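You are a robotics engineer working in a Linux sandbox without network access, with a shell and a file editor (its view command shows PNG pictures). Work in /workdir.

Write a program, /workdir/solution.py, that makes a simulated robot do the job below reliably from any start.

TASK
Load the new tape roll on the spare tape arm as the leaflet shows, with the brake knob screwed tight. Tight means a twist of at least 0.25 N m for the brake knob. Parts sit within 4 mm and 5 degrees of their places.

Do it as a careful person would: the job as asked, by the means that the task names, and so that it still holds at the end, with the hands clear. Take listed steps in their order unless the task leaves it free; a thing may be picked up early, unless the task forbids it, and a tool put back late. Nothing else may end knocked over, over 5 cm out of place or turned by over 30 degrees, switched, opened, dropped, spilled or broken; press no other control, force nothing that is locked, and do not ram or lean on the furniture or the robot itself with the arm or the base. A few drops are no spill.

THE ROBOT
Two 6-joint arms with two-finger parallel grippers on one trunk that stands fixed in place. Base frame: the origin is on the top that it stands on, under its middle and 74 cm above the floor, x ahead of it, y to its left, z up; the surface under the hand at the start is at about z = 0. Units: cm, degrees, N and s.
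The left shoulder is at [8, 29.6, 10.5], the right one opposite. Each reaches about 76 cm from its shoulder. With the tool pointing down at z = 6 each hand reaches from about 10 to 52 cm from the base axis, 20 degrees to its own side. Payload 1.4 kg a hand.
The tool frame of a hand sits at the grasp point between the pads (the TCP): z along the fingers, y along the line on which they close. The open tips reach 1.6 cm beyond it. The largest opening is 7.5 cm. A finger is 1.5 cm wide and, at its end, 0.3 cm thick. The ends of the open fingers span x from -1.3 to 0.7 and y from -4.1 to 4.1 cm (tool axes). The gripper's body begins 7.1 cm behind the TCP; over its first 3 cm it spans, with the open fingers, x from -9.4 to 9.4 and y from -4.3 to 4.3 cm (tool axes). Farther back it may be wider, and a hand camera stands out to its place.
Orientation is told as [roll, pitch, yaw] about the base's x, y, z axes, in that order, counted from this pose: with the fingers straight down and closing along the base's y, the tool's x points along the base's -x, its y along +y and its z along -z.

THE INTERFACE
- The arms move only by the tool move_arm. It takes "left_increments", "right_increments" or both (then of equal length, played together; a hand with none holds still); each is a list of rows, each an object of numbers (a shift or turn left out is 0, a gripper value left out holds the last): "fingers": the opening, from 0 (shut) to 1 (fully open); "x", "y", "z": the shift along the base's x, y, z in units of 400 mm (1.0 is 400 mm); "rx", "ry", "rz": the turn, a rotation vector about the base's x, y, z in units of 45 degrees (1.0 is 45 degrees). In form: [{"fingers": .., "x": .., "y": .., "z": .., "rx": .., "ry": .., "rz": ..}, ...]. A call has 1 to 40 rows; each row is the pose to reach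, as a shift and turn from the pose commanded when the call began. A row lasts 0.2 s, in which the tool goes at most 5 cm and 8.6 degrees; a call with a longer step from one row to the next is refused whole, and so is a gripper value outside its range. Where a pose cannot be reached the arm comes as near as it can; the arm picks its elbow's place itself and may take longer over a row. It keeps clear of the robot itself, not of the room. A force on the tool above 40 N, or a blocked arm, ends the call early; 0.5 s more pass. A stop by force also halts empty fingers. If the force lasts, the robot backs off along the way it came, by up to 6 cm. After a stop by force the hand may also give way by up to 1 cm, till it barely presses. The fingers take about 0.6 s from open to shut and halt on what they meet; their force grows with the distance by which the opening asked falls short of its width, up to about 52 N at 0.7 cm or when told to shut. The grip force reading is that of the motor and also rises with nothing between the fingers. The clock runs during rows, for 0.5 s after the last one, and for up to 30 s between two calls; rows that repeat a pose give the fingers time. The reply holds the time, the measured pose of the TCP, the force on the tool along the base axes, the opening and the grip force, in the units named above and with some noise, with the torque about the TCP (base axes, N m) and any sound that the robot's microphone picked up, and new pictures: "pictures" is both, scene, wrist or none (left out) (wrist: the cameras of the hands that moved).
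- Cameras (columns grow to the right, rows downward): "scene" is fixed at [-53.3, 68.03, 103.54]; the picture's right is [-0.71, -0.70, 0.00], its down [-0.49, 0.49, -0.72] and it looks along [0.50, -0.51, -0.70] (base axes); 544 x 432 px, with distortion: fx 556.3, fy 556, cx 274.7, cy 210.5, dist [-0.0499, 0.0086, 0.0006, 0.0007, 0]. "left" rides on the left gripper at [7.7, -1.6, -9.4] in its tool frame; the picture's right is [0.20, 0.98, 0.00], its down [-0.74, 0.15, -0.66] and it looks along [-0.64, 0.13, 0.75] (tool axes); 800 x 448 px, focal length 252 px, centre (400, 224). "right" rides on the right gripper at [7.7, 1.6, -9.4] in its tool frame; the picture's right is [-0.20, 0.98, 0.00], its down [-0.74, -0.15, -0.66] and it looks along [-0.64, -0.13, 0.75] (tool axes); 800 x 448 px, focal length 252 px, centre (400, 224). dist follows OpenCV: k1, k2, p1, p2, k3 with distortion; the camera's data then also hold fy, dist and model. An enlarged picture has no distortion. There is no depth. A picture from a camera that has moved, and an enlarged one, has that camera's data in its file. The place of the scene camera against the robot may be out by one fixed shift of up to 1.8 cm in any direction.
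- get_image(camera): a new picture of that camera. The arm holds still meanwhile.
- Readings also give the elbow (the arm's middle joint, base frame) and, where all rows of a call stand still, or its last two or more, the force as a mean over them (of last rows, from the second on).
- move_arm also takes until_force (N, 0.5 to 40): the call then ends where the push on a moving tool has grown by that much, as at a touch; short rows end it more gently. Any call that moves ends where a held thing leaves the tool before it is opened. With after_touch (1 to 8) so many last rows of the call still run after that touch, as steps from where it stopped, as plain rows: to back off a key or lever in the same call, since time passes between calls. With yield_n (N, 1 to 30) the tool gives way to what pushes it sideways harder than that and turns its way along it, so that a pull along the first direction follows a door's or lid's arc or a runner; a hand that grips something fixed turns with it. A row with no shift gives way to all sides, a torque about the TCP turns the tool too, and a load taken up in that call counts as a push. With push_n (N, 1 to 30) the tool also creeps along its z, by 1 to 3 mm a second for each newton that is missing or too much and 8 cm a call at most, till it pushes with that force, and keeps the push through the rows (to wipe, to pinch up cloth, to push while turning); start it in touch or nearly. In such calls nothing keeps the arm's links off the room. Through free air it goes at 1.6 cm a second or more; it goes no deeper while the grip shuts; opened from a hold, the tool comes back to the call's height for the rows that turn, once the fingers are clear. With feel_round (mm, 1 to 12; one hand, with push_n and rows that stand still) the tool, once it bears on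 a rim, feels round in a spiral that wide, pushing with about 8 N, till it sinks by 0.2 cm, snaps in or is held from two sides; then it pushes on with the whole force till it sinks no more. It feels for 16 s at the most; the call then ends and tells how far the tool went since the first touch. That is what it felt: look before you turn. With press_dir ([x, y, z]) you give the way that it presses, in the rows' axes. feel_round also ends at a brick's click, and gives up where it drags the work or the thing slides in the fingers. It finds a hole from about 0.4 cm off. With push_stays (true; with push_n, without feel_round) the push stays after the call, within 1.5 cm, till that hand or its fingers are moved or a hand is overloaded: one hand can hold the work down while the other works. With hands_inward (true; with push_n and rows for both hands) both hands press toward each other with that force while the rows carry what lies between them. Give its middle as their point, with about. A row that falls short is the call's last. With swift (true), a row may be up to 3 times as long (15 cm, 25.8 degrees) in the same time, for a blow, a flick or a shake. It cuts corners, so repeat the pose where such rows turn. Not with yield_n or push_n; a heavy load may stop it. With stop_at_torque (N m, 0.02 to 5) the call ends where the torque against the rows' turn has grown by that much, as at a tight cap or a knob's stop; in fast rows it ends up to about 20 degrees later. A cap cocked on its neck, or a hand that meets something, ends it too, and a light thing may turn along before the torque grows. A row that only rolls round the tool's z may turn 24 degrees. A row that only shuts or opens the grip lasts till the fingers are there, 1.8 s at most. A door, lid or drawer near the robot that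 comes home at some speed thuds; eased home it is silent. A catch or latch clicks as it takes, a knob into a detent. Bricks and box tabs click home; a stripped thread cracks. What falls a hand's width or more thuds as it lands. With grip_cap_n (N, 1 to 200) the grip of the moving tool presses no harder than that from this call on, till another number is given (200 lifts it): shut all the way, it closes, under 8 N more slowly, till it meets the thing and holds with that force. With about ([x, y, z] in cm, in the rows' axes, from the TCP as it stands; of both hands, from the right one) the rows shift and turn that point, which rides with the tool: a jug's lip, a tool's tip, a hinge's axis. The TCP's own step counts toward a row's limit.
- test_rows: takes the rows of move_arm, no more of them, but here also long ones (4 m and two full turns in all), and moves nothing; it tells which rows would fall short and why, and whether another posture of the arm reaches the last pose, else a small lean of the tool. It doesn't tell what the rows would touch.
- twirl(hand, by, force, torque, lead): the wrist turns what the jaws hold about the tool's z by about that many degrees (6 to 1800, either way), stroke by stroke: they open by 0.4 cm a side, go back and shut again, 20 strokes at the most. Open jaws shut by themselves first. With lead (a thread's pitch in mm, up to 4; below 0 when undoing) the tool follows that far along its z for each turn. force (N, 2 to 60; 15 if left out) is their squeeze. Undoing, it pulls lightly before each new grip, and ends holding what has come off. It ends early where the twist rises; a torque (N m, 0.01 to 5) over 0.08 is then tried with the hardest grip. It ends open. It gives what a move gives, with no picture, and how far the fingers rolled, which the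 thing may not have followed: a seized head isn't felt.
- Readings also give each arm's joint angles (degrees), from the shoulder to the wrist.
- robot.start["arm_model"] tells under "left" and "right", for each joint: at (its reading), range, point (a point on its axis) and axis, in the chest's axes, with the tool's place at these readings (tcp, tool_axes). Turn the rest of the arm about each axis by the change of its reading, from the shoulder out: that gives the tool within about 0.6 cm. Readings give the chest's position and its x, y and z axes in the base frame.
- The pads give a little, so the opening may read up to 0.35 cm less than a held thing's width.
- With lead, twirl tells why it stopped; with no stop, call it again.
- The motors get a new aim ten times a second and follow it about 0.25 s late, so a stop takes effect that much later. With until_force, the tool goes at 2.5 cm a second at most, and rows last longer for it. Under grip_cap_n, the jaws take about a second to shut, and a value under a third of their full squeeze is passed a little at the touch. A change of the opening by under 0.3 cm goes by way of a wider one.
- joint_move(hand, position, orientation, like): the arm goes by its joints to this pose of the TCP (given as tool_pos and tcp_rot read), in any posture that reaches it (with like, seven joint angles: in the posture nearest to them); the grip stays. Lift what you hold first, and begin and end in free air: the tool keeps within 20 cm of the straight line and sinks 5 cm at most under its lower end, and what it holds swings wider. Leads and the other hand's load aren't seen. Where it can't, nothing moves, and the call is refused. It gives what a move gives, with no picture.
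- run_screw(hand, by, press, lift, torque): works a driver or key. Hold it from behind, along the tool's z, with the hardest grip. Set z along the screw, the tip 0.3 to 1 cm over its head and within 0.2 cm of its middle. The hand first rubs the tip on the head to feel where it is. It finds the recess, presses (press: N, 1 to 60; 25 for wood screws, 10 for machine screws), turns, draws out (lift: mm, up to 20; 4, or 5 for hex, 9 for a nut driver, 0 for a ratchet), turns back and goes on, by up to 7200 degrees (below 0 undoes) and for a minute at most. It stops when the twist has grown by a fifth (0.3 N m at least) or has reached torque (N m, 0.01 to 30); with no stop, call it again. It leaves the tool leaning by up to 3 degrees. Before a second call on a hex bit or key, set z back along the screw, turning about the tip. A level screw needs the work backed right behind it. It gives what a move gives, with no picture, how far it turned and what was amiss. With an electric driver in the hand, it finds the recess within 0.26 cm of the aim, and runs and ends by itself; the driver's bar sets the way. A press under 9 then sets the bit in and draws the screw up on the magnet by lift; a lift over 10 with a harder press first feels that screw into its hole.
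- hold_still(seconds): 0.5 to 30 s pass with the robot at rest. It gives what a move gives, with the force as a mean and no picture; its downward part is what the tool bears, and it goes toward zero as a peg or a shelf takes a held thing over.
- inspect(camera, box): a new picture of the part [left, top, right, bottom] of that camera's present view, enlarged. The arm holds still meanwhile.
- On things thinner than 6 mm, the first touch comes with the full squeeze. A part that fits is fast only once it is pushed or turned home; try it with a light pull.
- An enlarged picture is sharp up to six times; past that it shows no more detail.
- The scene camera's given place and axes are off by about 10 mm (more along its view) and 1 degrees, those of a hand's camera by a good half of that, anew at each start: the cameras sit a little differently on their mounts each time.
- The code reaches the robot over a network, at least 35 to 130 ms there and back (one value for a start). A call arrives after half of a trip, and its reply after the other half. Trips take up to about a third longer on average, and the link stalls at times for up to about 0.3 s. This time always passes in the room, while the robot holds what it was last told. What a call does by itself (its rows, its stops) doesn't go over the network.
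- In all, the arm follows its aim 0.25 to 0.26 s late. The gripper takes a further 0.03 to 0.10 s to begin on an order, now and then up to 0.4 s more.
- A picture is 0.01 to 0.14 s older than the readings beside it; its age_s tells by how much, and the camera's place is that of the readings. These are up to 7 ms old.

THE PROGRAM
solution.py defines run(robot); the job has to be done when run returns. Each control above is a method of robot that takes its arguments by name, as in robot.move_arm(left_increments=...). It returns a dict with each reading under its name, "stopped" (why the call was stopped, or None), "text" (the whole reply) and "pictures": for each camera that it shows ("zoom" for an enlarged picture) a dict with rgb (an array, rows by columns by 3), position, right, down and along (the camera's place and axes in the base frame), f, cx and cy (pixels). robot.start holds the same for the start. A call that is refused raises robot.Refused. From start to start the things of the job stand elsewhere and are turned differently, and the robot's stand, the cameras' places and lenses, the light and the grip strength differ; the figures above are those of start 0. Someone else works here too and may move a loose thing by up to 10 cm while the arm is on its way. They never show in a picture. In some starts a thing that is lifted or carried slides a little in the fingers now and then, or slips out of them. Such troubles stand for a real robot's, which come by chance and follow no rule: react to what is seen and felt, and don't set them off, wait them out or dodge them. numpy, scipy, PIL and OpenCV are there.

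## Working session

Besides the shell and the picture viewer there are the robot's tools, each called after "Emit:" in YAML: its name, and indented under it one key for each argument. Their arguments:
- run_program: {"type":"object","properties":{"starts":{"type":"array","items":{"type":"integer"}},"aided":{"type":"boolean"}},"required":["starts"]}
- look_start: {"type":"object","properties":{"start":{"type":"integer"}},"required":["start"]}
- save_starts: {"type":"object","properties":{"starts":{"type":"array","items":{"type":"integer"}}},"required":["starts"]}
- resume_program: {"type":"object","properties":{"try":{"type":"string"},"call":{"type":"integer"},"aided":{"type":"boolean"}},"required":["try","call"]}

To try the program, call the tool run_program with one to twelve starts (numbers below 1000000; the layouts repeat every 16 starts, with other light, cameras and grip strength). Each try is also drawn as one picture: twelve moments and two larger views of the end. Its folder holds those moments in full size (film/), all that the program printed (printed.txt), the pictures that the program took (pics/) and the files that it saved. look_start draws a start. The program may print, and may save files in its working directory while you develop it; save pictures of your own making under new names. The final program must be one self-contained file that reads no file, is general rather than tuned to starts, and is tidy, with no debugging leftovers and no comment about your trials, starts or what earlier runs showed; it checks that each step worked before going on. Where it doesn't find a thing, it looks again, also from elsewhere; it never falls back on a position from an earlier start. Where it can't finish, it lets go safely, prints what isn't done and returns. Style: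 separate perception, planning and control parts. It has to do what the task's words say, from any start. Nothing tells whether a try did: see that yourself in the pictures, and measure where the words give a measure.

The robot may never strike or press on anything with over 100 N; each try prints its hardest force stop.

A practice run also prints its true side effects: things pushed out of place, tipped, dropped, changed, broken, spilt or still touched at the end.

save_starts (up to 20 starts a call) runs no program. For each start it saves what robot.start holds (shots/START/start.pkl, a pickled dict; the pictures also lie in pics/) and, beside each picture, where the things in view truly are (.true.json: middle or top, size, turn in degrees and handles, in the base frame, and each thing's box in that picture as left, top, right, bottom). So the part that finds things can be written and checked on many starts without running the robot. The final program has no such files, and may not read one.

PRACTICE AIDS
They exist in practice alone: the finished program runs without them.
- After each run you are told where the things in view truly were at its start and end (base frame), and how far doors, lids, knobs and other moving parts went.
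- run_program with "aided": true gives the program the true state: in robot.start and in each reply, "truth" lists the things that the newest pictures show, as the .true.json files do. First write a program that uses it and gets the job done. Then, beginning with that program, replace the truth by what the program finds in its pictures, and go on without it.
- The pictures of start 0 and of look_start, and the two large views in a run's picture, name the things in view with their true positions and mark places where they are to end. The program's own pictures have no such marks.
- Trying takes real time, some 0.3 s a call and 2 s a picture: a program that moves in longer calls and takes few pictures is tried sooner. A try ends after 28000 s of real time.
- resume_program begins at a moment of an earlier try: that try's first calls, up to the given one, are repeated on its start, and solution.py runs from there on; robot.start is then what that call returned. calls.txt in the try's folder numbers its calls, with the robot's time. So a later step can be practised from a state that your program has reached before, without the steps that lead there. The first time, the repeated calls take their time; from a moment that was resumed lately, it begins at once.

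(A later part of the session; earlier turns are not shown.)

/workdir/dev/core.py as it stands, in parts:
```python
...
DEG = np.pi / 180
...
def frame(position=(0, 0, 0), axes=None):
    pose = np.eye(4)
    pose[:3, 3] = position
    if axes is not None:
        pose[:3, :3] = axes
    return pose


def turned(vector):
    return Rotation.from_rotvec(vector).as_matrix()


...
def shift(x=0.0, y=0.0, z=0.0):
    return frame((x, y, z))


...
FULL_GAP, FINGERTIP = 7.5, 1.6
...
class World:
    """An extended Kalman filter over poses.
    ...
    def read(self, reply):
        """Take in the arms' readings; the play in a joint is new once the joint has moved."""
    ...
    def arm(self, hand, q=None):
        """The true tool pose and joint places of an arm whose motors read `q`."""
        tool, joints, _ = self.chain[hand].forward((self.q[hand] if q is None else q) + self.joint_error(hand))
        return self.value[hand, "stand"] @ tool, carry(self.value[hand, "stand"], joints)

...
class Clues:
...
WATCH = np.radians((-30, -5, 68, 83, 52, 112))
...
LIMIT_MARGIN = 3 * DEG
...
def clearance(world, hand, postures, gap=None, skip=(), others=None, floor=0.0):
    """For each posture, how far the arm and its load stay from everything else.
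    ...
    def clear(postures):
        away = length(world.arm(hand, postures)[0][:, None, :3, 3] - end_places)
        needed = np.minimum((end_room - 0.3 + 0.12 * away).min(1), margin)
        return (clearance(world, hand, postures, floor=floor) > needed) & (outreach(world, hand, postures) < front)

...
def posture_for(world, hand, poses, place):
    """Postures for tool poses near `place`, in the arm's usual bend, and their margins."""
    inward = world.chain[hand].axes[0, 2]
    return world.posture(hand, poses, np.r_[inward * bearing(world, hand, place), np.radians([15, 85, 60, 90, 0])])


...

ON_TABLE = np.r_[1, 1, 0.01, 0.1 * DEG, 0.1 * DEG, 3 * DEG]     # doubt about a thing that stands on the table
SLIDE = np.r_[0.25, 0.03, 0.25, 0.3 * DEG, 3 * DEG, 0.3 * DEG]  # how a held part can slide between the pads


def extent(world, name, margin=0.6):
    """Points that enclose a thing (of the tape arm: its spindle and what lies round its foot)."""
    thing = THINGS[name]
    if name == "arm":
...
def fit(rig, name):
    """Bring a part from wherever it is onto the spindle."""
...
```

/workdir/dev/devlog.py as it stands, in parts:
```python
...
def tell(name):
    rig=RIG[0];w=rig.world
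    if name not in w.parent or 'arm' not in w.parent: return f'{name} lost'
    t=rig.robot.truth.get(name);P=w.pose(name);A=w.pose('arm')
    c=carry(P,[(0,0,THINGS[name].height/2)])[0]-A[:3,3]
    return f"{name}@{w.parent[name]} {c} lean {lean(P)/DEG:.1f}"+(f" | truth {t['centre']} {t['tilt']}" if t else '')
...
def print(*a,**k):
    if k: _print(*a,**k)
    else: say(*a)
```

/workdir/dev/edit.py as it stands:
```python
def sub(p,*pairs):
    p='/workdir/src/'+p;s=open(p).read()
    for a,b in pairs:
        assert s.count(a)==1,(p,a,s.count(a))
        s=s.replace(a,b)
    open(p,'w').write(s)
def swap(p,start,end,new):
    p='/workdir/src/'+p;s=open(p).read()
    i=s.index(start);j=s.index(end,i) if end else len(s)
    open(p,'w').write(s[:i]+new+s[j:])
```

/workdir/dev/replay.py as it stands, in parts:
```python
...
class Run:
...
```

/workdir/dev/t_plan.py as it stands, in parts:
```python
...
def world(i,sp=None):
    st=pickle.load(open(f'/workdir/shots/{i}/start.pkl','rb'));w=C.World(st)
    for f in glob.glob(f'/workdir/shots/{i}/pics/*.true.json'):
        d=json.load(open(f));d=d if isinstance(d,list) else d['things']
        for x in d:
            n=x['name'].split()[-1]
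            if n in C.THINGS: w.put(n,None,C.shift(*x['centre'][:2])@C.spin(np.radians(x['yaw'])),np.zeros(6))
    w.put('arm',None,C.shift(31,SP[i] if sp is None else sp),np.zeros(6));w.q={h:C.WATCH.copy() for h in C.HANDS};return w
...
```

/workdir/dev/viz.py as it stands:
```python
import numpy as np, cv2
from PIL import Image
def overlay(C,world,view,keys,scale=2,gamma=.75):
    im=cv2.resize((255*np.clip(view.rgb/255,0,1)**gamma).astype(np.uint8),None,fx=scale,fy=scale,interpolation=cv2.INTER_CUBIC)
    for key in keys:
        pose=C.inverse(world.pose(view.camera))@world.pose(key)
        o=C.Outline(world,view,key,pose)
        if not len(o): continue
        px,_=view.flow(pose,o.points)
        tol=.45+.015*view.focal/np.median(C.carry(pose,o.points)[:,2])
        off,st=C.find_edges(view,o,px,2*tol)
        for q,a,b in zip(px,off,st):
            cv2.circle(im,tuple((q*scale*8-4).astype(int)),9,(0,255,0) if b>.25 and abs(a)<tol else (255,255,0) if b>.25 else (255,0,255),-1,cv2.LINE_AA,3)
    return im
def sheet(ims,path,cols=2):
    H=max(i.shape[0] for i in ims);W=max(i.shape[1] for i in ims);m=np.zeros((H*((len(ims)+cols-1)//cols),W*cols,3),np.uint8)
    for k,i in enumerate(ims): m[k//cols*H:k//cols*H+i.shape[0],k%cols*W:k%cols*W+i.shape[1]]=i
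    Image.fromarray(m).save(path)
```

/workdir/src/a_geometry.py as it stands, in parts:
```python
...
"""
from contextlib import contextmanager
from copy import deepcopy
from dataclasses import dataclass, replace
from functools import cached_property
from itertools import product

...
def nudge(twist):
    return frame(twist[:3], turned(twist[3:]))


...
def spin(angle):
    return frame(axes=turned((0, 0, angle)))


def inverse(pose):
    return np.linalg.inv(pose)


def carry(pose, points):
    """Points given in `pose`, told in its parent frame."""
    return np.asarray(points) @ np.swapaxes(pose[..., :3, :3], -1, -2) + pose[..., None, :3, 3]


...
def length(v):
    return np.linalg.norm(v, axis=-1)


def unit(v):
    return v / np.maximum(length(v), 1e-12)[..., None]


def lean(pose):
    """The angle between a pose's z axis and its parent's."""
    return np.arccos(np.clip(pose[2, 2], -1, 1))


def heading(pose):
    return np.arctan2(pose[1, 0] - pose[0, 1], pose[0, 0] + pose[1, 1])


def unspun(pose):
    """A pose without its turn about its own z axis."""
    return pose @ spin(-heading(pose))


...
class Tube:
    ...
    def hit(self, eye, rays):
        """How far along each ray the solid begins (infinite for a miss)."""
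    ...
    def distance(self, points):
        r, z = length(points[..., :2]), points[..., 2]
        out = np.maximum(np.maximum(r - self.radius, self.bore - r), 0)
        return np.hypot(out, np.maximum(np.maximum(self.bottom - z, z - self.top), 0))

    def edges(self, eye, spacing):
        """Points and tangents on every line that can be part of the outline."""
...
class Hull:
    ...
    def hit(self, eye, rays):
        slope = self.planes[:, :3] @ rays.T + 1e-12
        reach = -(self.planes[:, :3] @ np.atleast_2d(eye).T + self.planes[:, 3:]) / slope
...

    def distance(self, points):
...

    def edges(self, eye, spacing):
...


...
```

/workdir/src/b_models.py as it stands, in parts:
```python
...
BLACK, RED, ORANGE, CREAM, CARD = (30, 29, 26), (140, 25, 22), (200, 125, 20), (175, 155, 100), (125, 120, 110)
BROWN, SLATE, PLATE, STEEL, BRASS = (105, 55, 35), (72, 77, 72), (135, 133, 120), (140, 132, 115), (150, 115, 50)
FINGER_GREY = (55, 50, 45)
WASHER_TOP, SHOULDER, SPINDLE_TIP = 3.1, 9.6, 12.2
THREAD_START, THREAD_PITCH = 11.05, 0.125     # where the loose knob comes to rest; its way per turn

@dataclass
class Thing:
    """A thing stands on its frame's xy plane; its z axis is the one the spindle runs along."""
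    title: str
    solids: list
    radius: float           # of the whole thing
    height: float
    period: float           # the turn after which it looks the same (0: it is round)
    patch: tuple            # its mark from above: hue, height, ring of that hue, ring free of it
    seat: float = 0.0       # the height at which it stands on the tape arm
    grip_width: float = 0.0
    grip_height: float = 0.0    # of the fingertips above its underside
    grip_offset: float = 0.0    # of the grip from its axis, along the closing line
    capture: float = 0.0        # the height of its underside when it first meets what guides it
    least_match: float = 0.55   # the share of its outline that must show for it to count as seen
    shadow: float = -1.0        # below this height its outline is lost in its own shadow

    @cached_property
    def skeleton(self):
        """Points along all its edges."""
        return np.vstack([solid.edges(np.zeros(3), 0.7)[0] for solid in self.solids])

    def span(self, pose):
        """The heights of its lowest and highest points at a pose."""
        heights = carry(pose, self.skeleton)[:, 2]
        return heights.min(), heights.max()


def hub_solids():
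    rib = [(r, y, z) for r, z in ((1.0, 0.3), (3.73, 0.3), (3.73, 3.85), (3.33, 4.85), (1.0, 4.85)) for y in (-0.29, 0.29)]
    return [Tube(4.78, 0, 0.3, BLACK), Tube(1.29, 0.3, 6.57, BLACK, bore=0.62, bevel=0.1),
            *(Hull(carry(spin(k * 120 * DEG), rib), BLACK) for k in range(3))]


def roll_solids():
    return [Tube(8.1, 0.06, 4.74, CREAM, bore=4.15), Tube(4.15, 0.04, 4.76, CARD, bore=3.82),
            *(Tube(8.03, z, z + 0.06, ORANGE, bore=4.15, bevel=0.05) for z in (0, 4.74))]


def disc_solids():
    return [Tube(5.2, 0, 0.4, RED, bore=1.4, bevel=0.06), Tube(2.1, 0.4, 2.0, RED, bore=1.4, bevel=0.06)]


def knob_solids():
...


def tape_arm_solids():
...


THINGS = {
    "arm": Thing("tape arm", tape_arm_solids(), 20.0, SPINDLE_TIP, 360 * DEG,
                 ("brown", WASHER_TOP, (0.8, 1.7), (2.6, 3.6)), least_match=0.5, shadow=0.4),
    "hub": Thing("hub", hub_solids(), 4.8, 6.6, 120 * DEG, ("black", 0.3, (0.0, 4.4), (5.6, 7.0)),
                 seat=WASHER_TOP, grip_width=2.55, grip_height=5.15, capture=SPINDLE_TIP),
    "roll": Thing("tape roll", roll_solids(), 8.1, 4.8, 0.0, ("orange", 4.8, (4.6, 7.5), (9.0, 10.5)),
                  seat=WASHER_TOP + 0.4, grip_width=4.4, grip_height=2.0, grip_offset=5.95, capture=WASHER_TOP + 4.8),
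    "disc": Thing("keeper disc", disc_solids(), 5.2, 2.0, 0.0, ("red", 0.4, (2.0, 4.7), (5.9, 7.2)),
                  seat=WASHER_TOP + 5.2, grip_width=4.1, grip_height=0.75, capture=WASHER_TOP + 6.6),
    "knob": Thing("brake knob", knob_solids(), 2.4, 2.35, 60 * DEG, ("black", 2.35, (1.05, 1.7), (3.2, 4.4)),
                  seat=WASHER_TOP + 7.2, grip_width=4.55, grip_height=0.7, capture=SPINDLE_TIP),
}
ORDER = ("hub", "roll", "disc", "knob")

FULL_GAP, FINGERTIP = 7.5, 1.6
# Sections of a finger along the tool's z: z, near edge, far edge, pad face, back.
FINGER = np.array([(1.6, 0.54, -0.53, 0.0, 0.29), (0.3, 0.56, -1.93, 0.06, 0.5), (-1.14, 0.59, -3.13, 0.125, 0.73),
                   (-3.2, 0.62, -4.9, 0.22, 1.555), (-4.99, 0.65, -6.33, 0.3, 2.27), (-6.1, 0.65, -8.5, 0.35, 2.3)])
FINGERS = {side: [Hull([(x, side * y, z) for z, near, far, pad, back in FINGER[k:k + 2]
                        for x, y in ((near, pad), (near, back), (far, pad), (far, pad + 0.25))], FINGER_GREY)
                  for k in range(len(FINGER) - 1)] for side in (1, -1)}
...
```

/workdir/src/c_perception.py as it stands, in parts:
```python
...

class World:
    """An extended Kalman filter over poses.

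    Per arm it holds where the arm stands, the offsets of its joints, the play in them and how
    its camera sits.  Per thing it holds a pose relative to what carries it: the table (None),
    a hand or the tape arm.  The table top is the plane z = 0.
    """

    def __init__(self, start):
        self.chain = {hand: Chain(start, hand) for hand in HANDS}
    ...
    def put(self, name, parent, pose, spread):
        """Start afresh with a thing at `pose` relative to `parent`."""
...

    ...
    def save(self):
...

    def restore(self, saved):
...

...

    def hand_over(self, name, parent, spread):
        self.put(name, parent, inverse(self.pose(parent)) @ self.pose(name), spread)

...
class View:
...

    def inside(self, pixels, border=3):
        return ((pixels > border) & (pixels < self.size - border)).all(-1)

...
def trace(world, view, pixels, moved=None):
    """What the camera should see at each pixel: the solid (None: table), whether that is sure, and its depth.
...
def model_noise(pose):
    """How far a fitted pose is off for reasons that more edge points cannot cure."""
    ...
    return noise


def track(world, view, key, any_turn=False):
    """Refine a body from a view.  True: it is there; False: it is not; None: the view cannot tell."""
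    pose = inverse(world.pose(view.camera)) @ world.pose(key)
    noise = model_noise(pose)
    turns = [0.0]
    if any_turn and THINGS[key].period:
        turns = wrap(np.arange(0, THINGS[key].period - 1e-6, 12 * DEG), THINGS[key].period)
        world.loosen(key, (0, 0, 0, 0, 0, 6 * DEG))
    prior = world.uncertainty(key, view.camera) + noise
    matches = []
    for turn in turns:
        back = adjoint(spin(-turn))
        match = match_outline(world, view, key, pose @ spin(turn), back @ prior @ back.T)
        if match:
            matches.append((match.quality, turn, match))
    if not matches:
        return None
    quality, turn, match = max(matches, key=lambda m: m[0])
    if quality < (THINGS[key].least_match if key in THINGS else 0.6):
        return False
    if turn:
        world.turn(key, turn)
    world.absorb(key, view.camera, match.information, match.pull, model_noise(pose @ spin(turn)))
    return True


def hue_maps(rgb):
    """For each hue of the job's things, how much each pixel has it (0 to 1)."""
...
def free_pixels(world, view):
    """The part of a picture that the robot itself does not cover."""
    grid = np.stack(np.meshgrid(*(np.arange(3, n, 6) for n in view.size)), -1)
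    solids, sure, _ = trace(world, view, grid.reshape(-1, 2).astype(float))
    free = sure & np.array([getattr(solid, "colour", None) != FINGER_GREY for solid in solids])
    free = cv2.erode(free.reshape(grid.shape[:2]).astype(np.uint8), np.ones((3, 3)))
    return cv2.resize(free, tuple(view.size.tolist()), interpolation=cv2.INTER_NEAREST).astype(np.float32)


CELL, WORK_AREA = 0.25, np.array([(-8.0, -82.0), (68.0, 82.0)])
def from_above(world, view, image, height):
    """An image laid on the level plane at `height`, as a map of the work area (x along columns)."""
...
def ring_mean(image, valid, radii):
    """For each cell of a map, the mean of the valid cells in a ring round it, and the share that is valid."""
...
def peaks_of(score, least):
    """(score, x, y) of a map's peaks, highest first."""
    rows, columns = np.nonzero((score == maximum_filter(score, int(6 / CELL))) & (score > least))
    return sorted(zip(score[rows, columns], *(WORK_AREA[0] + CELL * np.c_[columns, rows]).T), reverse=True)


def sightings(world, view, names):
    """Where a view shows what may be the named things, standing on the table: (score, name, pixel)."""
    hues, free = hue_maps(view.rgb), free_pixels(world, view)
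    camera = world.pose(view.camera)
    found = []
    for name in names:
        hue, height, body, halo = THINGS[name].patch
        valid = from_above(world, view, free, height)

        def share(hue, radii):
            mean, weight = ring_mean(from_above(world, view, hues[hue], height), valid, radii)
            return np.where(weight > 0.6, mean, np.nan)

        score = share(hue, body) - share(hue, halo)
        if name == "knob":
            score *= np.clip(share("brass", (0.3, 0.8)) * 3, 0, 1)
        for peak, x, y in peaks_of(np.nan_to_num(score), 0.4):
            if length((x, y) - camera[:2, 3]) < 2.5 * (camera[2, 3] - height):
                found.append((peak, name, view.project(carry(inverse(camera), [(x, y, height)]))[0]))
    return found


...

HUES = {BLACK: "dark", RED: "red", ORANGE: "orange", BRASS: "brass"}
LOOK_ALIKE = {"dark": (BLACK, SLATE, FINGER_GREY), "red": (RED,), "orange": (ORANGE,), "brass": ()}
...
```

Emit:
run_program:
  starts: [32,33]

```text
start 32: the program ran to its end; ended at 837 s after 356 calls; force stops 0; side effects: none; picture: runs/016_start32/film.png
truly, at the start (base frame, cm): ribbed roll hub middle [21.0, -14.2, 3.3], turned 172.0 degrees; new sealer tape roll middle [22.4, 35.8, 2.4], turned 163.0 degrees; keeper disc middle [23.9, -43.0, 1.0], turned 48.0 degrees; brake knob middle [28.4, 10.7, 1.2], turned 16.0 degrees; leaflet middle [49.2, 14.8, 13.3], turned -87.0 degrees
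truly, at the end (base frame, cm): ribbed roll hub middle [21.0, 0.0, 6.4], turned 165.0 degrees; new sealer tape roll middle [21.1, -0.1, 5.9], turned 54.0 degrees; keeper disc middle [21.0, 0.1, 9.3], turned 175.0 degrees; brake knob middle [21.0, 0.0, 11.4], turned 32.0 degrees; leaflet middle [49.2, 14.8, 13.3], turned -87.0 degrees
Done 0.5102537859418981

start 33: the program ran to its end; ended at 840 s after 333 calls; force stops 0; side effects: none; picture: runs/016_start33/film.png
truly, at the start (base frame, cm): ribbed roll hub middle [24.5, -30.9, 3.3], turned -147.0 degrees; new sealer tape roll middle [18.1, 4.7, 2.4], turned 111.0 degrees; keeper disc middle [31.1, -52.2, 1.0], turned 60.0 degrees; brake knob middle [21.7, -18.3, 1.2], turned 89.0 degrees; leaflet middle [52.2, 10.0, 13.3], turned -79.0 degrees
truly, at the end (base frame, cm): ribbed roll hub middle [31.0, -20.0, 6.4], turned -82.0 degrees; new sealer tape roll middle [31.0, -20.1, 5.9], turned 63.0 degrees; keeper disc middle [31.0, -20.0, 9.3], turned 119.0 degrees; brake knob middle [31.0, -20.0, 11.4], turned 92.0 degrees; leaflet middle [52.2, 10.0, 13.3], turned -79.0 degrees
Done 0.6045781954067102
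```

View /workdir/start0/pics/000_scene.png

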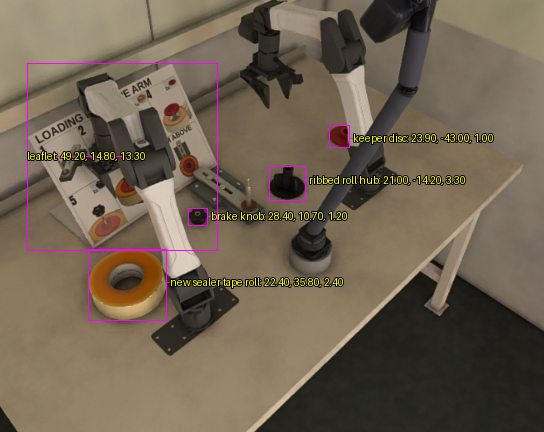

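View /workdir/runs/016_start32/film.png

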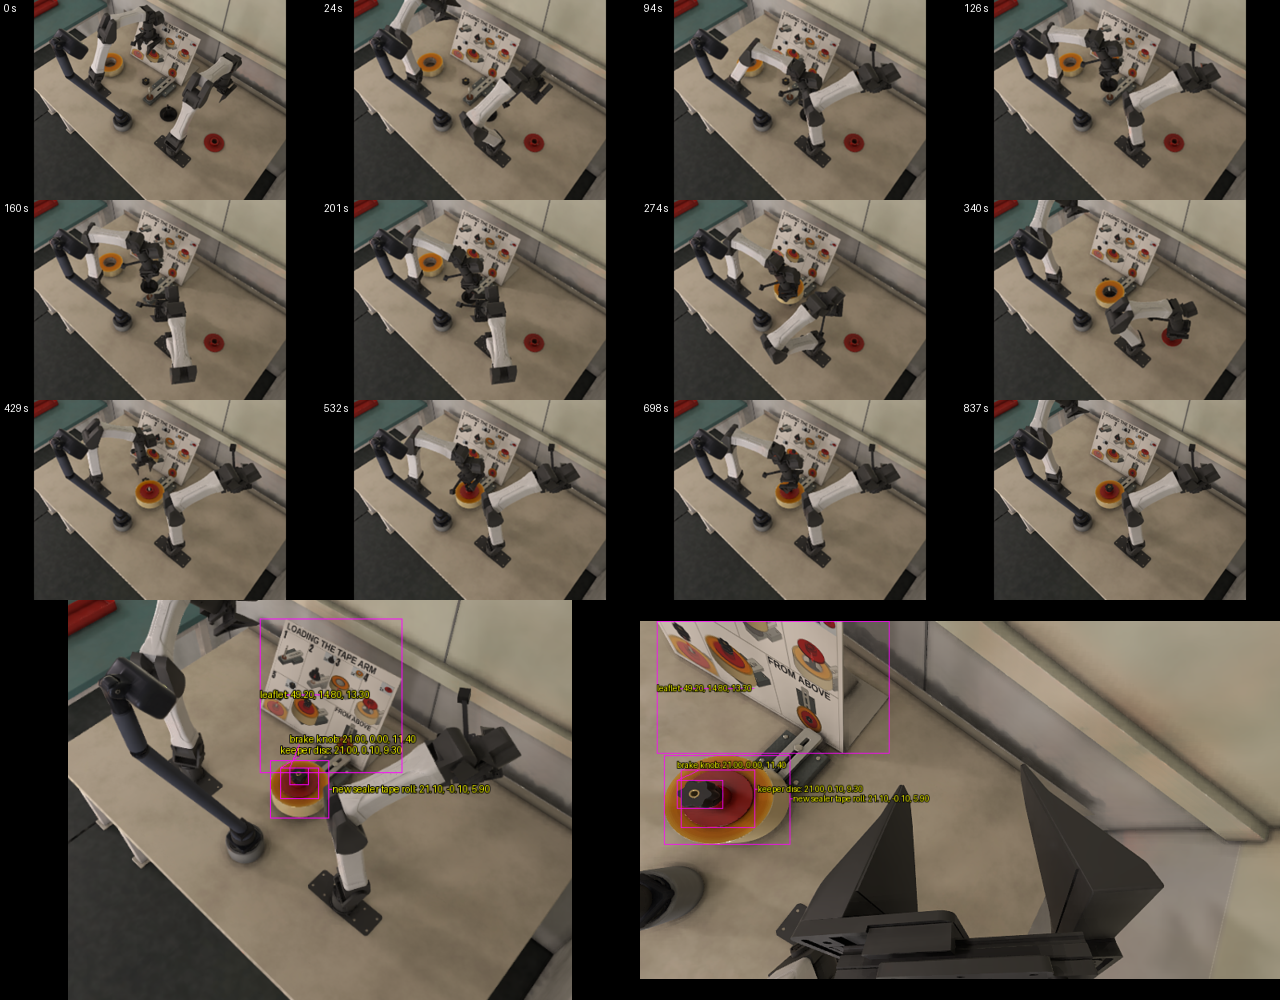

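```bash
cd /workdir && ls . tmp | head -80; ls runs/016_start32 runs/016_start32/pics | head -40; cat dev/replay.py; cat dev/resume0.py
```

```text
.:
build.py
dev
mont.py
pics
runs
shots
solution.py
src
start0
tmp

tmp:
a.png
b.png
b0.txt
b1.txt
b2.txt
b3.txt
c.png
detail.txt
dropcount
e15.txt
e4.txt
em_005_start15.pkl
em_005_start4.pkl
kin0.py
m0.png
m1.png
m2.png
m3.png
o1.txt
o2.txt
s.py
src_013
states.pkl
tw.pkl
views.pkl
runs/016_start32:
calls.txt
film
film.png
pics
printed.txt
solution.py

runs/016_start32/pics:
000_left.json
000_left.png
000_right.json
000_right.png
000_scene.json
000_scene.png
008_left.json
008_left.png
011_left.json
011_left.png
014_left.json
014_left.png
016_left.json
016_left.png
020_right.json
020_right.png
023_right.json
023_right.png
025_right.json
025_right.png
029_right.json
029_right.png
034_left.json
034_left.png
035_zoom.json
035_zoom.png
040_zoom.json
040_zoom.png
048_zoom.json
048_zoom.png
053_right.json
import pickle,cv2,numpy as np,sys
sys.path.insert(0,'/workdir/dev')
import core as C
from viz import *
def stream(path):
    with open(path,'rb') as f:
        while True:
            try: yield pickle.load(f)
            except EOFError: return
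def dec(r):
    return dict(r,pictures={c:dict(p,rgb=np.ascontiguousarray(cv2.imdecode(p['rgb'],-1)[...,::-1 if p.get('bgr') else 1])) for c,p in r.get('pictures',{}).items()})
class Run:
    def __init__(s,d):
        s.log=list(stream(f'/workdir/runs/{d}/log.pkl'));s.views=list(stream(f'/workdir/runs/{d}/views.pkl'));s.start=dec(s.log[0][2])
    def at(s,n):
        v=[v for v in s.views if v['n']==n][-1]
        w=C.World(s.start);w.value,w.parent,w.q,w.gap=v['value'],v['parent'],v['q'],v['gap']
        r=dec(s.log[n][2]);p=list(r['pictures'].values())[0]
        return w,C.View(v['hand'],p,None,v['tint'])
    def truth(s,n):
        T={}
        for _,_,r in s.log[:n+1]:
            for t in r.get('truth') or []: T[t['name'].split()[-1]]=t
        return T
if __name__=='__main__':
    R=Run(sys.argv[1]);ims=[]
    for n in map(int,sys.argv[3:]):
        w,v=R.at(n);im=overlay(C,w,v,list(w.parent),1);cv2.putText(im,str(n),(5,20),0,.7,(255,255,255),2);ims.append(im)
    sheet(ims,sys.argv[2])
def stream(path):
    with open(path,'rb') as f:
        while True:
            try: yield pickle.load(f)
            except EOFError: return
def resumed(robot,d,n):
    log=list(stream(f'/workdir/runs/{d}/log.pkl'));start=log[0][2]
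    start=dict(start,pictures={c:dict(p,rgb=cv2.imdecode(p['rgb'],-1)) for c,p in start['pictures'].items()})
    class R:
        Refused=robot.Refused
        def __getattr__(s,k): return getattr(robot,k)
    r=R();r.start=start
    rig=Rig(r);w=rig.world
    v=[v for v in stream(f'/workdir/runs/{d}/views.pkl') if v['n']<=n][-1]
    w.value,w.parent,w.q,w.gap=v['value'],v['parent'],v['q'],v['gap']
    w.doubt_calibration(.05)
    for k in w.parent: w.forget(k,(.1,.1,.1,.01,.01,.05))
    rig.reply=[l[2] for l in log[:n+1] if 'left_tool_pos' in l[2]][-1];w.read(rig.reply)
    return rig,log
```

```bash
cd /workdir && ls runs/002_start1/pics runs/003_start7/pics | grep png | head -60; ls pics; cat mont.py
```

```text
000_left.png
000_right.png
000_scene.png
000_left.png
000_right.png
000_scene.png
001_zoom.png
002_zoom.png
003_zoom.png
004_zoom.png
005_zoom.png
006_zoom.png
007_zoom.png
008_zoom.png
009_zoom.png
010_zoom.png
011_right.png
012_left.png
import sys
from PIL import Image, ImageDraw
def mont(files, out, cols=3, w=None):
    ims=[Image.open(f).convert('RGB') for f in files]
    if w: ims=[i.resize((w,int(i.height*w/i.width)),Image.LANCZOS) for i in ims]
    W=max(i.width for i in ims);H=max(i.height for i in ims)
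    rows=(len(ims)+cols-1)//cols
    m=Image.new('RGB',(W*cols,H*rows))
    for k,i in enumerate(ims):
        ImageDraw.Draw(i).text((3,3),'/'.join(files[k].split('/')[-3:]),fill=(0,255,255))
        m.paste(i,((k%cols)*W,(k//cols)*H))
    m.save(out)
if __name__=='__main__':
    mont(sys.argv[4:],sys.argv[1],int(sys.argv[2]),int(sys.argv[3]) or None)
```

```bash
cd /workdir && python mont.py tmp/a.png 3 520 runs/003_start7/pics/00{1,2,3,4,5,6,7,8,9}_zoom.png
```

```text
(no output)
```

View /workdir/tmp/a.png

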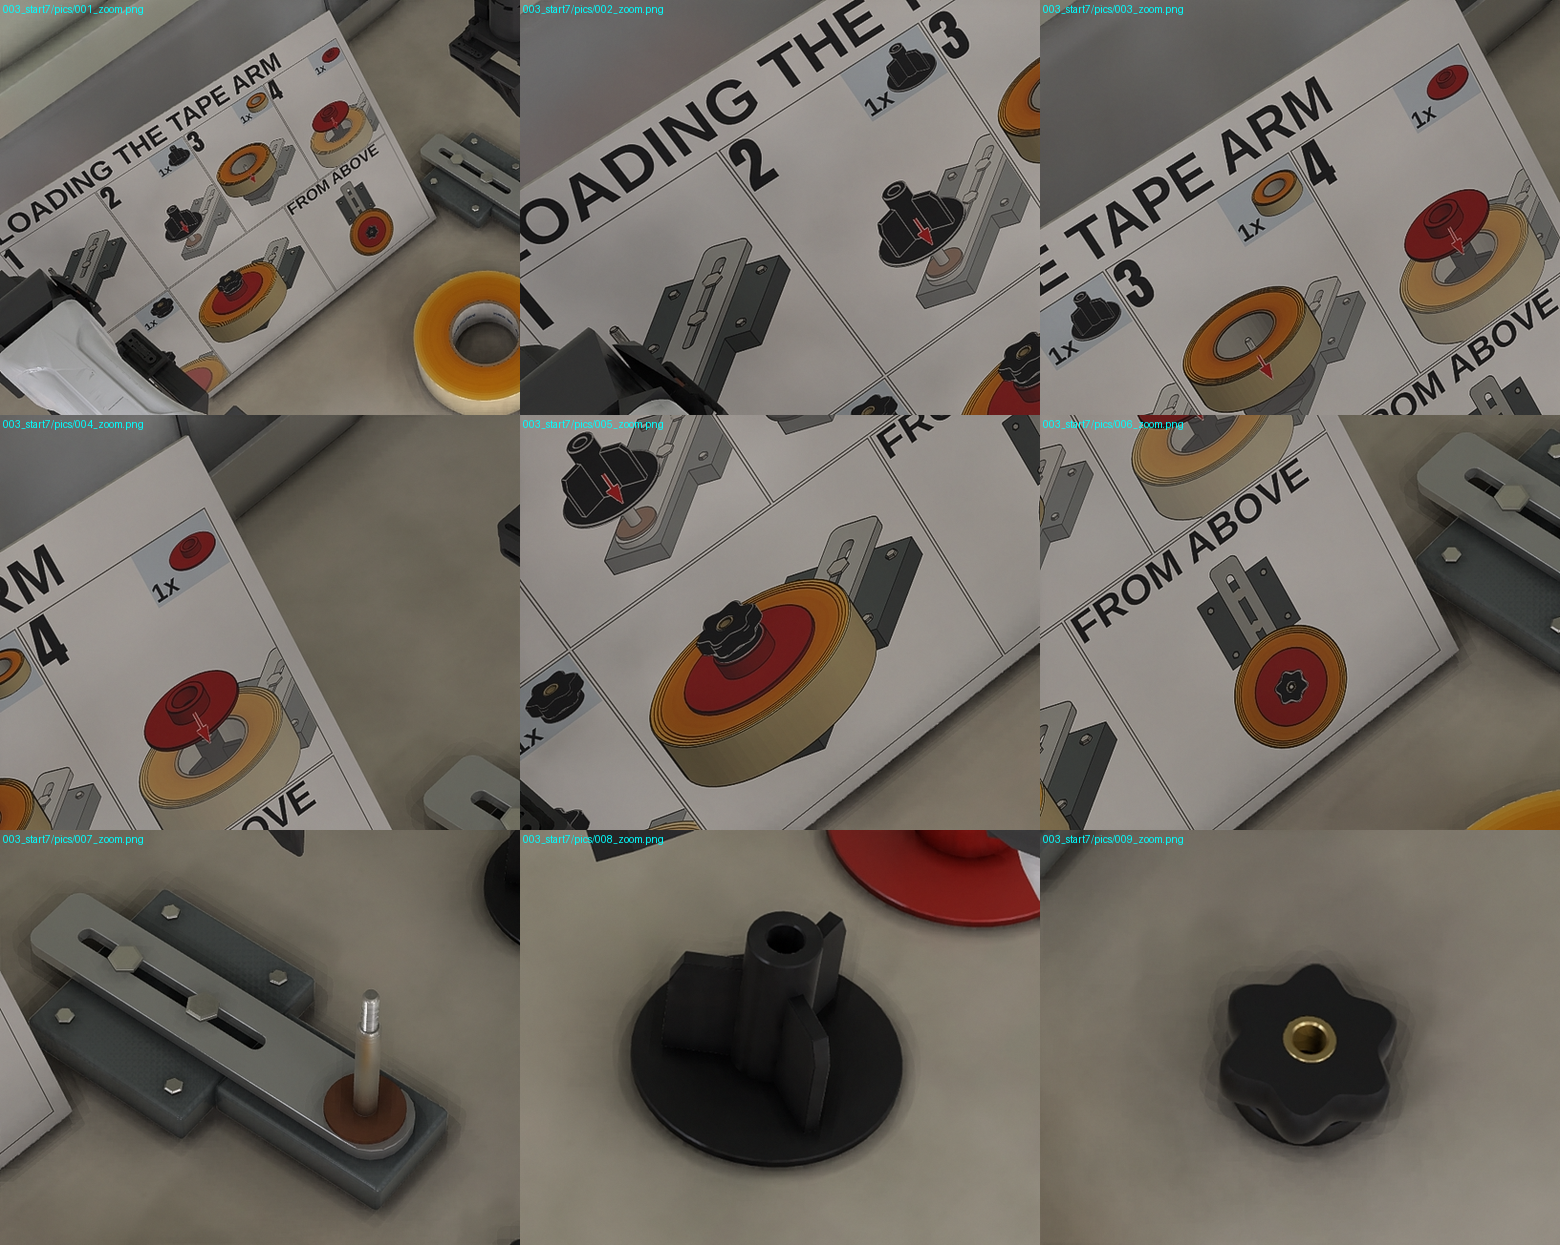

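```bash
cd /workdir && export OMP_NUM_THREADS=1 && cat > tmp/s.py <<'E'
import sys,time;sys.path.insert(0,'/workdir/dev')
from dropset import *
R=Run('015_start22');w=World(R.start)
print(np.degrees(w.chain['left'].limits).round(), w.arm('left')[1][0])
foot=w.arm('left')[1][0]
for h in (1.0,6.0):
  for d in (17,24,32,40):
    print('height',h,'dist',d,' turns -180..165')
    place=shift(foot[0]+d*np.cos(-.9),foot[1]+d*np.sin(-.9),h)
    for tilt in range(70,-61,-10):
        P=[]
        for a in np.radians(np.arange(-180,180,15)):
            axes=turned((0,0,a-.9))@turned((0,-tilt*DEG,0))@np.diag([-1.,1,-1])
            P.append(frame(place[:3,3]-FINGERTIP*axes[:,2],axes))
        q,m=posture_for(w,'left',np.array(P),place)
        room=clearance(w,'left',q,6.,[],[WATCH],None)
        print('%4d '%tilt+''.join('#' if a>LIMIT_MARGIN and r>.8 else 'o' if a>LIMIT_MARGIN else '.' for a,r in zip(m,room)))
E
python tmp/s.py | awk '/height/{k++} {a[k]=a[k] $0 "\n"} END{print a[0]; for(i=1;i<=k;i++) printf "%s", a[i] > "tmp/col" i ".txt"}'; paste tmp/col{1,2,3,4}.txt | column -t -s$'\t'; paste tmp/col{5,6,7,8}.txt | column -t -s$'\t'; python tmp/s.py | head -7
```

```text
[[-148.  173.]
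 [ -88.  118.]
 [   2.  175.]
 [ -88.   88.]
 [   2.  178.]
 [-118.  118.]] [ 6.02 30.    6.4 ]
height 1.0 dist 17  turns -180..165bash: column: command not found
bash: column: command not found
```

```bash
cd /workdir && export OMP_NUM_THREADS=1 && python tmp/s.py > tmp/o1.txt; python - <<'E'
L=open('/workdir/tmp/o1.txt').read()
L=L[L.index('height'):].split('height')[1:]
B=[b.strip('\n').split('\n') for b in L]
for k in (0,4):
    for row in zip(*B[k:k+4]): print(' | '.join(r[:29].ljust(29) for r in row))
E
```

```text
 1.0 dist 17  turns -180..165 |  1.0 dist 24  turns -180..165 |  1.0 dist 32  turns -180..165 |  1.0 dist 40  turns -180..165
  70 ..........o...o......... |   70 .........o.....o........ |   70 ........ooo...ooo....... |   70 .......ooooooooooo......
  60 .........oo...oo........ |   60 ........ooo...ooo....... |   60 .......ooooooooooo...... |   60 .......ooooooooooo......
  50 ........ooooooooo....... |   50 .......ooooooooooo...... |   50 .......ooooooooooo...... |   50 ......ooooooooooooo.....
  40 .......###ooooo###...... |   40 ......#############..... |   40 ......#############..... |   40 ......#############.....
  30 ......####ooooo####..... |   30 ......#############..... |   30 ......#############..... |   30 ......#############.....
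  20 .....#####ooooo#####.... |   20 .....###############.... |   20 .....###############.... |   20 .....###############....
  10 .....#####ooooo#####.... |   10 .....###############.... |   10 .....###############.... |   10 .....###############....
   0 ....#######ooo#######... |    0 ....#################... |    0 ....#################... |    0 ....#################...
 -10 ...o#################o.. |  -10 ....#################... |  -10 ....#################... |  -10 ....########.########...
 -20 ...o#################o.. |  -20 ...###################.. |  -20 ....#################... |  -20 ....#####.......#####...
 -30 ..o###################o. |  -30 ...###################.. |  -30 ....#####.......#####... |  -30 ....####.........####...
 -40 ..o##oo###############o. |  -40 ...#######.....#######.. |  -40 ...#####.........#####.. |  -40 ....###...........###...
 -50 ..ooooooooo...ooooooooo. |  -50 ...oooooo.......oooooo.. |  -50 ...ooooo.........ooooo.. |  -50 ....ooo...........ooo...
 -60 ..ooooooo.......ooooooo. |  -60 ...ooooo.........ooooo.. |  -60 ...oooo...........oooo.. |  -60 ....oo.............oo...
 6.0 dist 17  turns -180..165 |  6.0 dist 24  turns -180..165 |  6.0 dist 32  turns -180..165 |  6.0 dist 40  turns -180..165
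  70 ..........oo.oo......... |   70 .........oo...oo........ |   70 ........ooooooooo....... |   70 .......ooooooooooo......
  60 .........#oo.oo#........ |   60 ........#########....... |   60 .......###########...... |   60 .......###########......
  50 ........##ooooo##....... |   50 .......#####o#####...... |   50 .......###########...... |   50 .......###########......
  40 .......###ooooo###...... |   40 ......######o######..... |   40 ......#############..... |   40 ......#############.....
  30 ......####ooooo####..... |   30 ......######o######..... |   30 ......#############..... |   30 ......#############.....
  20 .....#####ooooo#####.... |   20 .....###############.... |   20 .....###############.... |   20 .....###############....
  10 .....######ooo######.... |   10 .....###############.... |   10 .....###############.... |   10 .....###############....
   0 ....#################... |    0 ....#################... |    0 ....#################... |    0 ....#################...
 -10 ...o#################o.. |  -10 ....#################... |  -10 ....#################... |  -10 ....#####.......#####...
 -20 ...o#################o.. |  -20 ...###################.. |  -20 ....#####.......#####... |  -20 ....####.........####...
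 -30 ..oo#################oo. |  -30 ...#######.....#######.. |  -30 ....####.........####... |  -30 ....###...........###...
 -40 .ooo#####.......#####ooo |  -40 ...#####.........#####.. |  -40 ...####...........####.. |  -40 ....###...........###...
 -50 .ooo#ooo.........####ooo |  -50 ...#oo#...........####.. |  -50 ...####...........####.. |  -50 ....##.............##...
 -60 ..o##oo...........####o. |  -60 ..##ooo...........#####. |  -60 ...###.............###.. |  -60 ....##.............##...
```

```bash
cd /workdir && rm -rf tmp/src_016 && cp -r src tmp/src_016 && cat > tmp/s.py <<'E'
import sys;sys.path.insert(0,'/workdir/dev')
from edit import *
sub('a_geometry.py',
('''def unspun(pose):
    """A pose without its turn about its own z axis."""
    return pose @ spin(-heading(pose))
''','''def unspun(pose, reference):
    """A pose without the turn about its own z axis that it has against `reference`."""
    return pose @ spin(-heading(inverse(reference) @ pose))
'''),
('from dataclasses import dataclass, replace','from dataclasses import dataclass, field, replace'),
('from itertools import product','from itertools import dropwhile, product'),
('from contextlib import contextmanager','from collections import Counter\nfrom contextlib import contextmanager'))

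swap('b_models.py','@dataclass\nclass Thing','def hub_solids','''@dataclass
class Hold:
    """Where the fingertips go on a part, for a range of tilts of the tool against the part's axis."""
    tilts: tuple            # degrees; 0 is from the top, 180 from the underside
    height: float           # of a point on the axis
    beyond: float = 0.0     # past that point, along the fingers
    offset: float = 0.0     # from the axis, along the closing line
    play: float = 2.6       # by how much the open fingers are wider than the part


@dataclass
class Thing:
    """A thing stands on its frame's xy plane; its z axis is the one the spindle runs along."""
    title: str
    solids: list
    radius: float               # of the whole thing
    height: float
    period: float               # the turn after which it looks the same (0: it is round)
    patch: tuple                # its mark from above: hue, height, ring of that hue, ring free of it
    holds: tuple = ()
    grip_width: float = 0.0
    seat: float = 0.0           # the height at which it ends up on the tape arm
    capture: float = 0.0        # the height of its underside when it first meets what guides it
    aim: float = 0.13           # how far off the spindle's axis it may be at that height
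    least_match: float = 0.55   # the share of its outline that must show for it to count as seen
    shadow: float = -1.0        # below this height its outline is lost in its own shadow

    @cached_property
    def size(self):
        """The radius of a ball that encloses it."""
        return np.hypot(self.radius, self.height / 2)

    @cached_property
    def skeleton(self):
        """Points along all its edges."""
        return np.vstack([solid.edges(np.zeros(3), 0.7)[0] for solid in self.solids])

    def middle(self, pose):
        return (pose @ shift(z=self.height / 2))[:3, 3]

    def span(self, pose):
        """The heights of its lowest and highest points at a pose."""
        heights = carry(pose, self.skeleton)[:, 2]
        return heights.min(), heights.max()


''')
swap('b_models.py','THINGS = {','FULL_GAP','''THINGS = {
    "arm": Thing("tape arm", tape_arm_solids(), 20.0, SPINDLE_TIP, 360 * DEG,
                 ("brown", WASHER_TOP, (0.8, 1.7), (2.6, 3.6)), least_match=0.5, shadow=0.4),
    "hub": Thing("hub", hub_solids(), 4.8, 6.6, 120 * DEG, ("black", 0.3, (0.0, 4.4), (5.6, 7.0)),
                 (Hold((-45, 45), 5.15), Hold((-110, 85), 5.7, beyond=0.7)),
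                 grip_width=2.55, seat=WASHER_TOP, capture=SPINDLE_TIP),
    "roll": Thing("tape roll", roll_solids(), 8.1, 4.8, 0.0, ("orange", 4.8, (4.6, 7.5), (9.0, 10.5)),
                  (Hold((-45, 45), 2.0, offset=5.95), Hold((-90, 90), 2.4, beyond=0.6, offset=5.95)),
                  grip_width=4.4, seat=WASHER_TOP + 0.4, capture=WASHER_TOP + 4.8, aim=0.25),
    "disc": Thing("keeper disc", disc_solids(), 5.2, 2.0, 0.0, ("red", 0.4, (2.0, 4.7), (5.9, 7.2)),
                  (Hold((-60, 45), 0.75), Hold((135, 160), 0.2, beyond=0.7, offset=3.15, play=1.8)),
                  grip_width=4.1, seat=WASHER_TOP + 5.2, capture=WASHER_TOP + 6.6),
    "knob": Thing("brake knob", knob_solids(), 2.4, 2.35, 60 * DEG, ("black", 2.35, (1.05, 1.7), (3.2, 4.4)),
                  (Hold((-45, 45), 0.7), Hold((-125, 125), 1.6, beyond=1.2), Hold((-180, 180), 1.15, beyond=0.6)),
                  grip_width=4.55, seat=WASHER_TOP + 7.2, capture=SPINDLE_TIP, aim=0.1),
}
ORDER = ("hub", "roll", "disc", "knob")
REST = {name: THINGS[name].seat for name in ORDER} | {"knob": THREAD_START}     # where a part stops by its own weight

''')
sub('b_models.py',('Hold((-45, 45), 2.0, offset=5.95), Hold((-90, 90), 2.4, beyond=0.6, offset=5.95))','Hold((-45, 45), 2.0, offset=5.95),)'))

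sub('c_perception.py',
('''def track(world, view, key, any_turn=False):
    """Refine a body from a view.  True: it is there; False: it is not; None: the view cannot tell."""''',
'''def track(world, view, key, any_turn=False):
    """Refine a body from a view.  Gives the quality of the fit; 0: it is not there; None: the view cannot tell."""'''),
('''        return False
    if turn:''','''        return 0.0
    if turn:'''),
('''model_noise(pose @ spin(turn)))
    return True''','''model_noise(pose @ spin(turn)))
    return quality'''),
('''    def hand_over(self''','''    def stands(self, name):
        """Whether a thing stands upright on the table."""
        return self.parent.get(name, name) is None and lean(self.value[name]) < 2 * DEG and self.value[name][2, 3] < 0.3

    def hand_over(self'''),
('''class World:
''','''ON_TABLE = np.r_[1, 1, 0.01, 0.1 * DEG, 0.1 * DEG, 3 * DEG]     # doubt about a thing that stands on the table
ANY_WAY = np.r_[1, 1, 1, 6 * DEG, 6 * DEG, 6 * DEG]             # about one that lies anyhow
SLIDE = np.r_[0.25, 0.03, 0.25, 0.3 * DEG, 3 * DEG, 0.3 * DEG]  # how a held part can slide between the pads


class World:
'''))
swap('c_perception.py','HUES = {BLACK',None,'''# Parts that have fallen may lie anywhere and any way up.  Their hue gives a place, then a rough pose.

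HUE_OF = {BLACK: "dark", RED: "red", ORANGE: "orange", BRASS: "brass"}
LOOK_ALIKE = {"dark": (BLACK, SLATE, FINGER_GREY), "red": (RED,), "orange": (ORANGE,), "brass": ()}


def pixel_grid(view, step):
    return np.stack(np.meshgrid(*(np.arange(0, n, step) for n in view.size)), -1)


def hue_votes(world, view, name, pixels):
    """For each solid of a part, votes of some pixels (-1 to 1) on whether it shows there.

    Where the robot is in the way or a known thing has that hue, the vote is 0.  Also gives the depth of what is known.
    """
    hues = hue_maps(view.rgb)
    known, sure, depth = trace(world, view, pixels + 0.5)
    votes = {}
    for colour in {solid.colour for solid in THINGS[name].solids} & set(HUE_OF):
        explained = np.array([getattr(solid, "colour", None) in LOOK_ALIKE[HUE_OF[colour]] for solid in known])
        votes[colour] = (2 * hues[HUE_OF[colour]][pixels[:, 1], pixels[:, 0]] - 1) * (sure & ~explained)
    return np.array([votes.get(solid.colour, 0.0 * sure) for solid in THINGS[name].solids]), depth


def likely_places(world, views, name):
    """Points at which wide views agree on a blob of a part's hue and size, the likeliest first."""
    thing, levels = THINGS[name], np.arange(1.5, 13, 2.5)
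    main = next(k for k, solid in enumerate(thing.solids) if solid.colour in HUE_OF)
    maps = 0
    for view in views:
        world.read(view.reply)
        grid = pixel_grid(view, 2)
        votes = hue_votes(world, view, name, grid.reshape(-1, 2))[0][main].reshape(grid.shape[:2])
        votes = cv2.resize(votes.astype(np.float32), tuple(view.size.tolist()))
        layers = np.dstack([np.maximum(votes, 0), np.abs(votes)])
        maps = maps + np.array([from_above(world, view, layers, height) for height in levels])
    scores = []
    for ayes, cast in maps.transpose(0, 3, 1, 2):
        (body, witnesses), (halo, _) = (ring_mean(ayes / np.maximum(cast, 1e-3), cast, thing.size * np.array(radii))
                                        for radii in ((0, 0.75), (1.2, 1.6)))
        scores.append((body - halo) * np.clip(witnesses - 1, 0, 1))
    heights = levels[np.argmax(scores, axis=0)]
    return [np.r_[place, heights[cell]] for _, place, cell in peaks_of(np.max(scores, axis=0), 0.2)]


def likely_poses(world, views, name, place):
    """The poses near a place that explain the hues in close views best: one for each way up."""
    thing, random = THINGS[name], np.random.default_rng(0)
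    samples = []
    for view in views:
        world.read(view.reply)
        camera, pixels = world.pose(view.camera), pixel_grid(view, 4).reshape(-1, 2)
        rays = view.rays(pixels + 0.5) @ camera[:3, :3].T
        near = np.flatnonzero(length(np.cross(place - camera[:3, 3], unit(rays))) < thing.size + 2)
        near = random.permutation(near)[:4000 // len(views)]
        if len(near):
            votes, depth = hue_votes(world, view, name, pixels[near])
            samples.append((np.tile(camera[:3, 3], (len(near), 1)), rays[near], votes.T, depth))
    eyes, rays, votes, depth = (np.concatenate(column) for column in zip(*samples))
    foot = shift(z=-thing.height / 2)

    def misfit(middle):
        local = inverse(middle @ foot)
        origins, directions = carry(local, eyes), rays @ local[:3, :3].T
        reach = np.array([solid.hit(origins, directions) for solid in thing.solids])
        return -votes[np.arange(len(votes)), reach.argmin(0)][reach.min(0) < depth + 0.5].sum()

    def improve(middle, step):
        simplex = np.vstack([np.zeros(6), step * np.diag([1, 1, 1, 0.3, 0.3, 0.3])])
        best = minimize(lambda twist: misfit(middle @ nudge(twist)), np.zeros(6), method="Nelder-Mead",
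                        options=dict(initial_simplex=simplex, maxfev=160))
        return middle @ nudge(best.x)

    anyhow = [frame(place, axes) for axes in Rotation.random(150, random_state=0).as_matrix()]
    upright = [shift(*place[:2], thing.height / 2) @ spin(turn) for turn in np.radians(range(0, 120, 20))]
    starts = sorted(anyhow, key=misfit)[:6] + [min(upright, key=misfit)]
    best = improve(min((improve(start, 1.0) for start in starts), key=misfit), 0.5)
    flips = [improve(best @ frame((0, 0, z), turned((np.pi, 0, 0))), 0.5) for z in (0, 0.4 - thing.height)]
    return [middle @ foot for middle in (best, min(flips, key=misfit))]


def support_gap(world, name):
    """How far a loose part floats above what lies under it, or is sunk into the table."""
    points = carry(world.pose(name), THINGS[name].skeleton)
    gaps = [solid.distance(carry(inverse(world.pose(other)), points)).min()
            for other in world.parent if other != name for solid in THINGS[other].solids]
    return abs(min([points[:, 2].min(), *gaps]))


def locate_fallen(world, views, name, place):
    """Find a part near a place, any way up.  It counts as found if its outline fits most of the close views."""
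    fits = []
    for pose in likely_poses(world, views, name, place):
        before = world.save()
        for doubt in (0.6, 0.3):
            world.put(name, None, pose, doubt * ANY_WAY)
            qualities = []
            for view in views:
                world.read(view.reply)
                qualities.append(track(world, view, name))
                view.slopes.clear()
            pose = world.pose(name)
        qualities = [quality for quality in qualities if quality is not None]
        if np.count_nonzero(qualities) >= max(2, len(qualities) / 2):
            fits.append((np.mean(qualities) - 0.3 * max(support_gap(world, name) - 0.3, 0), pose))
        world.restore(before)
    if fits:
        come_to_rest(world, name, max(fits, key=lambda fit: fit[0])[1])


def come_to_rest(world, name, pose):
    """Enter a part at a pose: on the spindle, standing on the table, or lying anyhow."""
    if name == "roll" and lean(pose) > 90 * DEG:        # its two sides are alike
        pose = pose @ frame((0, 0, THINGS[name].height), turned((np.pi, 0, 0)))
    world.put(name, None, pose, 0.3 * ANY_WAY)
    if length((pose - world.pose("arm"))[:2, 3]) < 1.2 and lean(pose) < 12 * DEG:
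        world.hand_over(name, "arm", 0.2 * ANY_WAY)
    elif lean(pose) < 4 * DEG and pose[2, 3] < 0.6:
        world.put(name, None, shift(*pose[:2, 3]) @ spin(heading(pose)), 0.4 * ON_TABLE)

''')
sub('c_perception.py',
('''    """(score, x, y) of a map's peaks, highest first."""
    rows, columns = np.nonzero((score == maximum_filter(score, int(6 / CELL))) & (score > least))
    return sorted(zip(score[rows, columns], *(WORK_AREA[0] + CELL * np.c_[columns, rows]).T), reverse=True)
''','''    """(score, place, cell) for the peaks of a map, highest first."""
    cells = zip(*np.nonzero((score == maximum_filter(score, int(6 / CELL))) & (score > least)))
    return sorted(((score[cell], WORK_AREA[0] + CELL * np.flip(cell), cell) for cell in cells), key=lambda p: -p[0])
'''),
('for peak, x, y in peaks_of','for peak, (x, y), _ in peaks_of'),
('''def pixel_grid(view, step):
    return np.stack(np.meshgrid(*(np.arange(0, n, step) for n in view.size)), -1)


''',''),
('''    def inside(self, pixels''','''    def grid(self, step):
        return np.stack(np.meshgrid(*(np.arange(0, n, step) for n in self.size)), -1)

    def inside(self, pixels'''),
('pixel_grid(view, 2)','view.grid(2)'),('pixel_grid(view, 4)','view.grid(4)'),
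('''    grid = np.stack(np.meshgrid(*(np.arange(3, n, 6) for n in view.size)), -1)
    solids, sure, _ = trace(world, view, grid.reshape(-1, 2).astype(float))''','''    grid = view.grid(6)
    solids, sure, _ = trace(world, view, grid.reshape(-1, 2) + 3.0)'''))
E
python tmp/s.py
```

```text
(no output)
```

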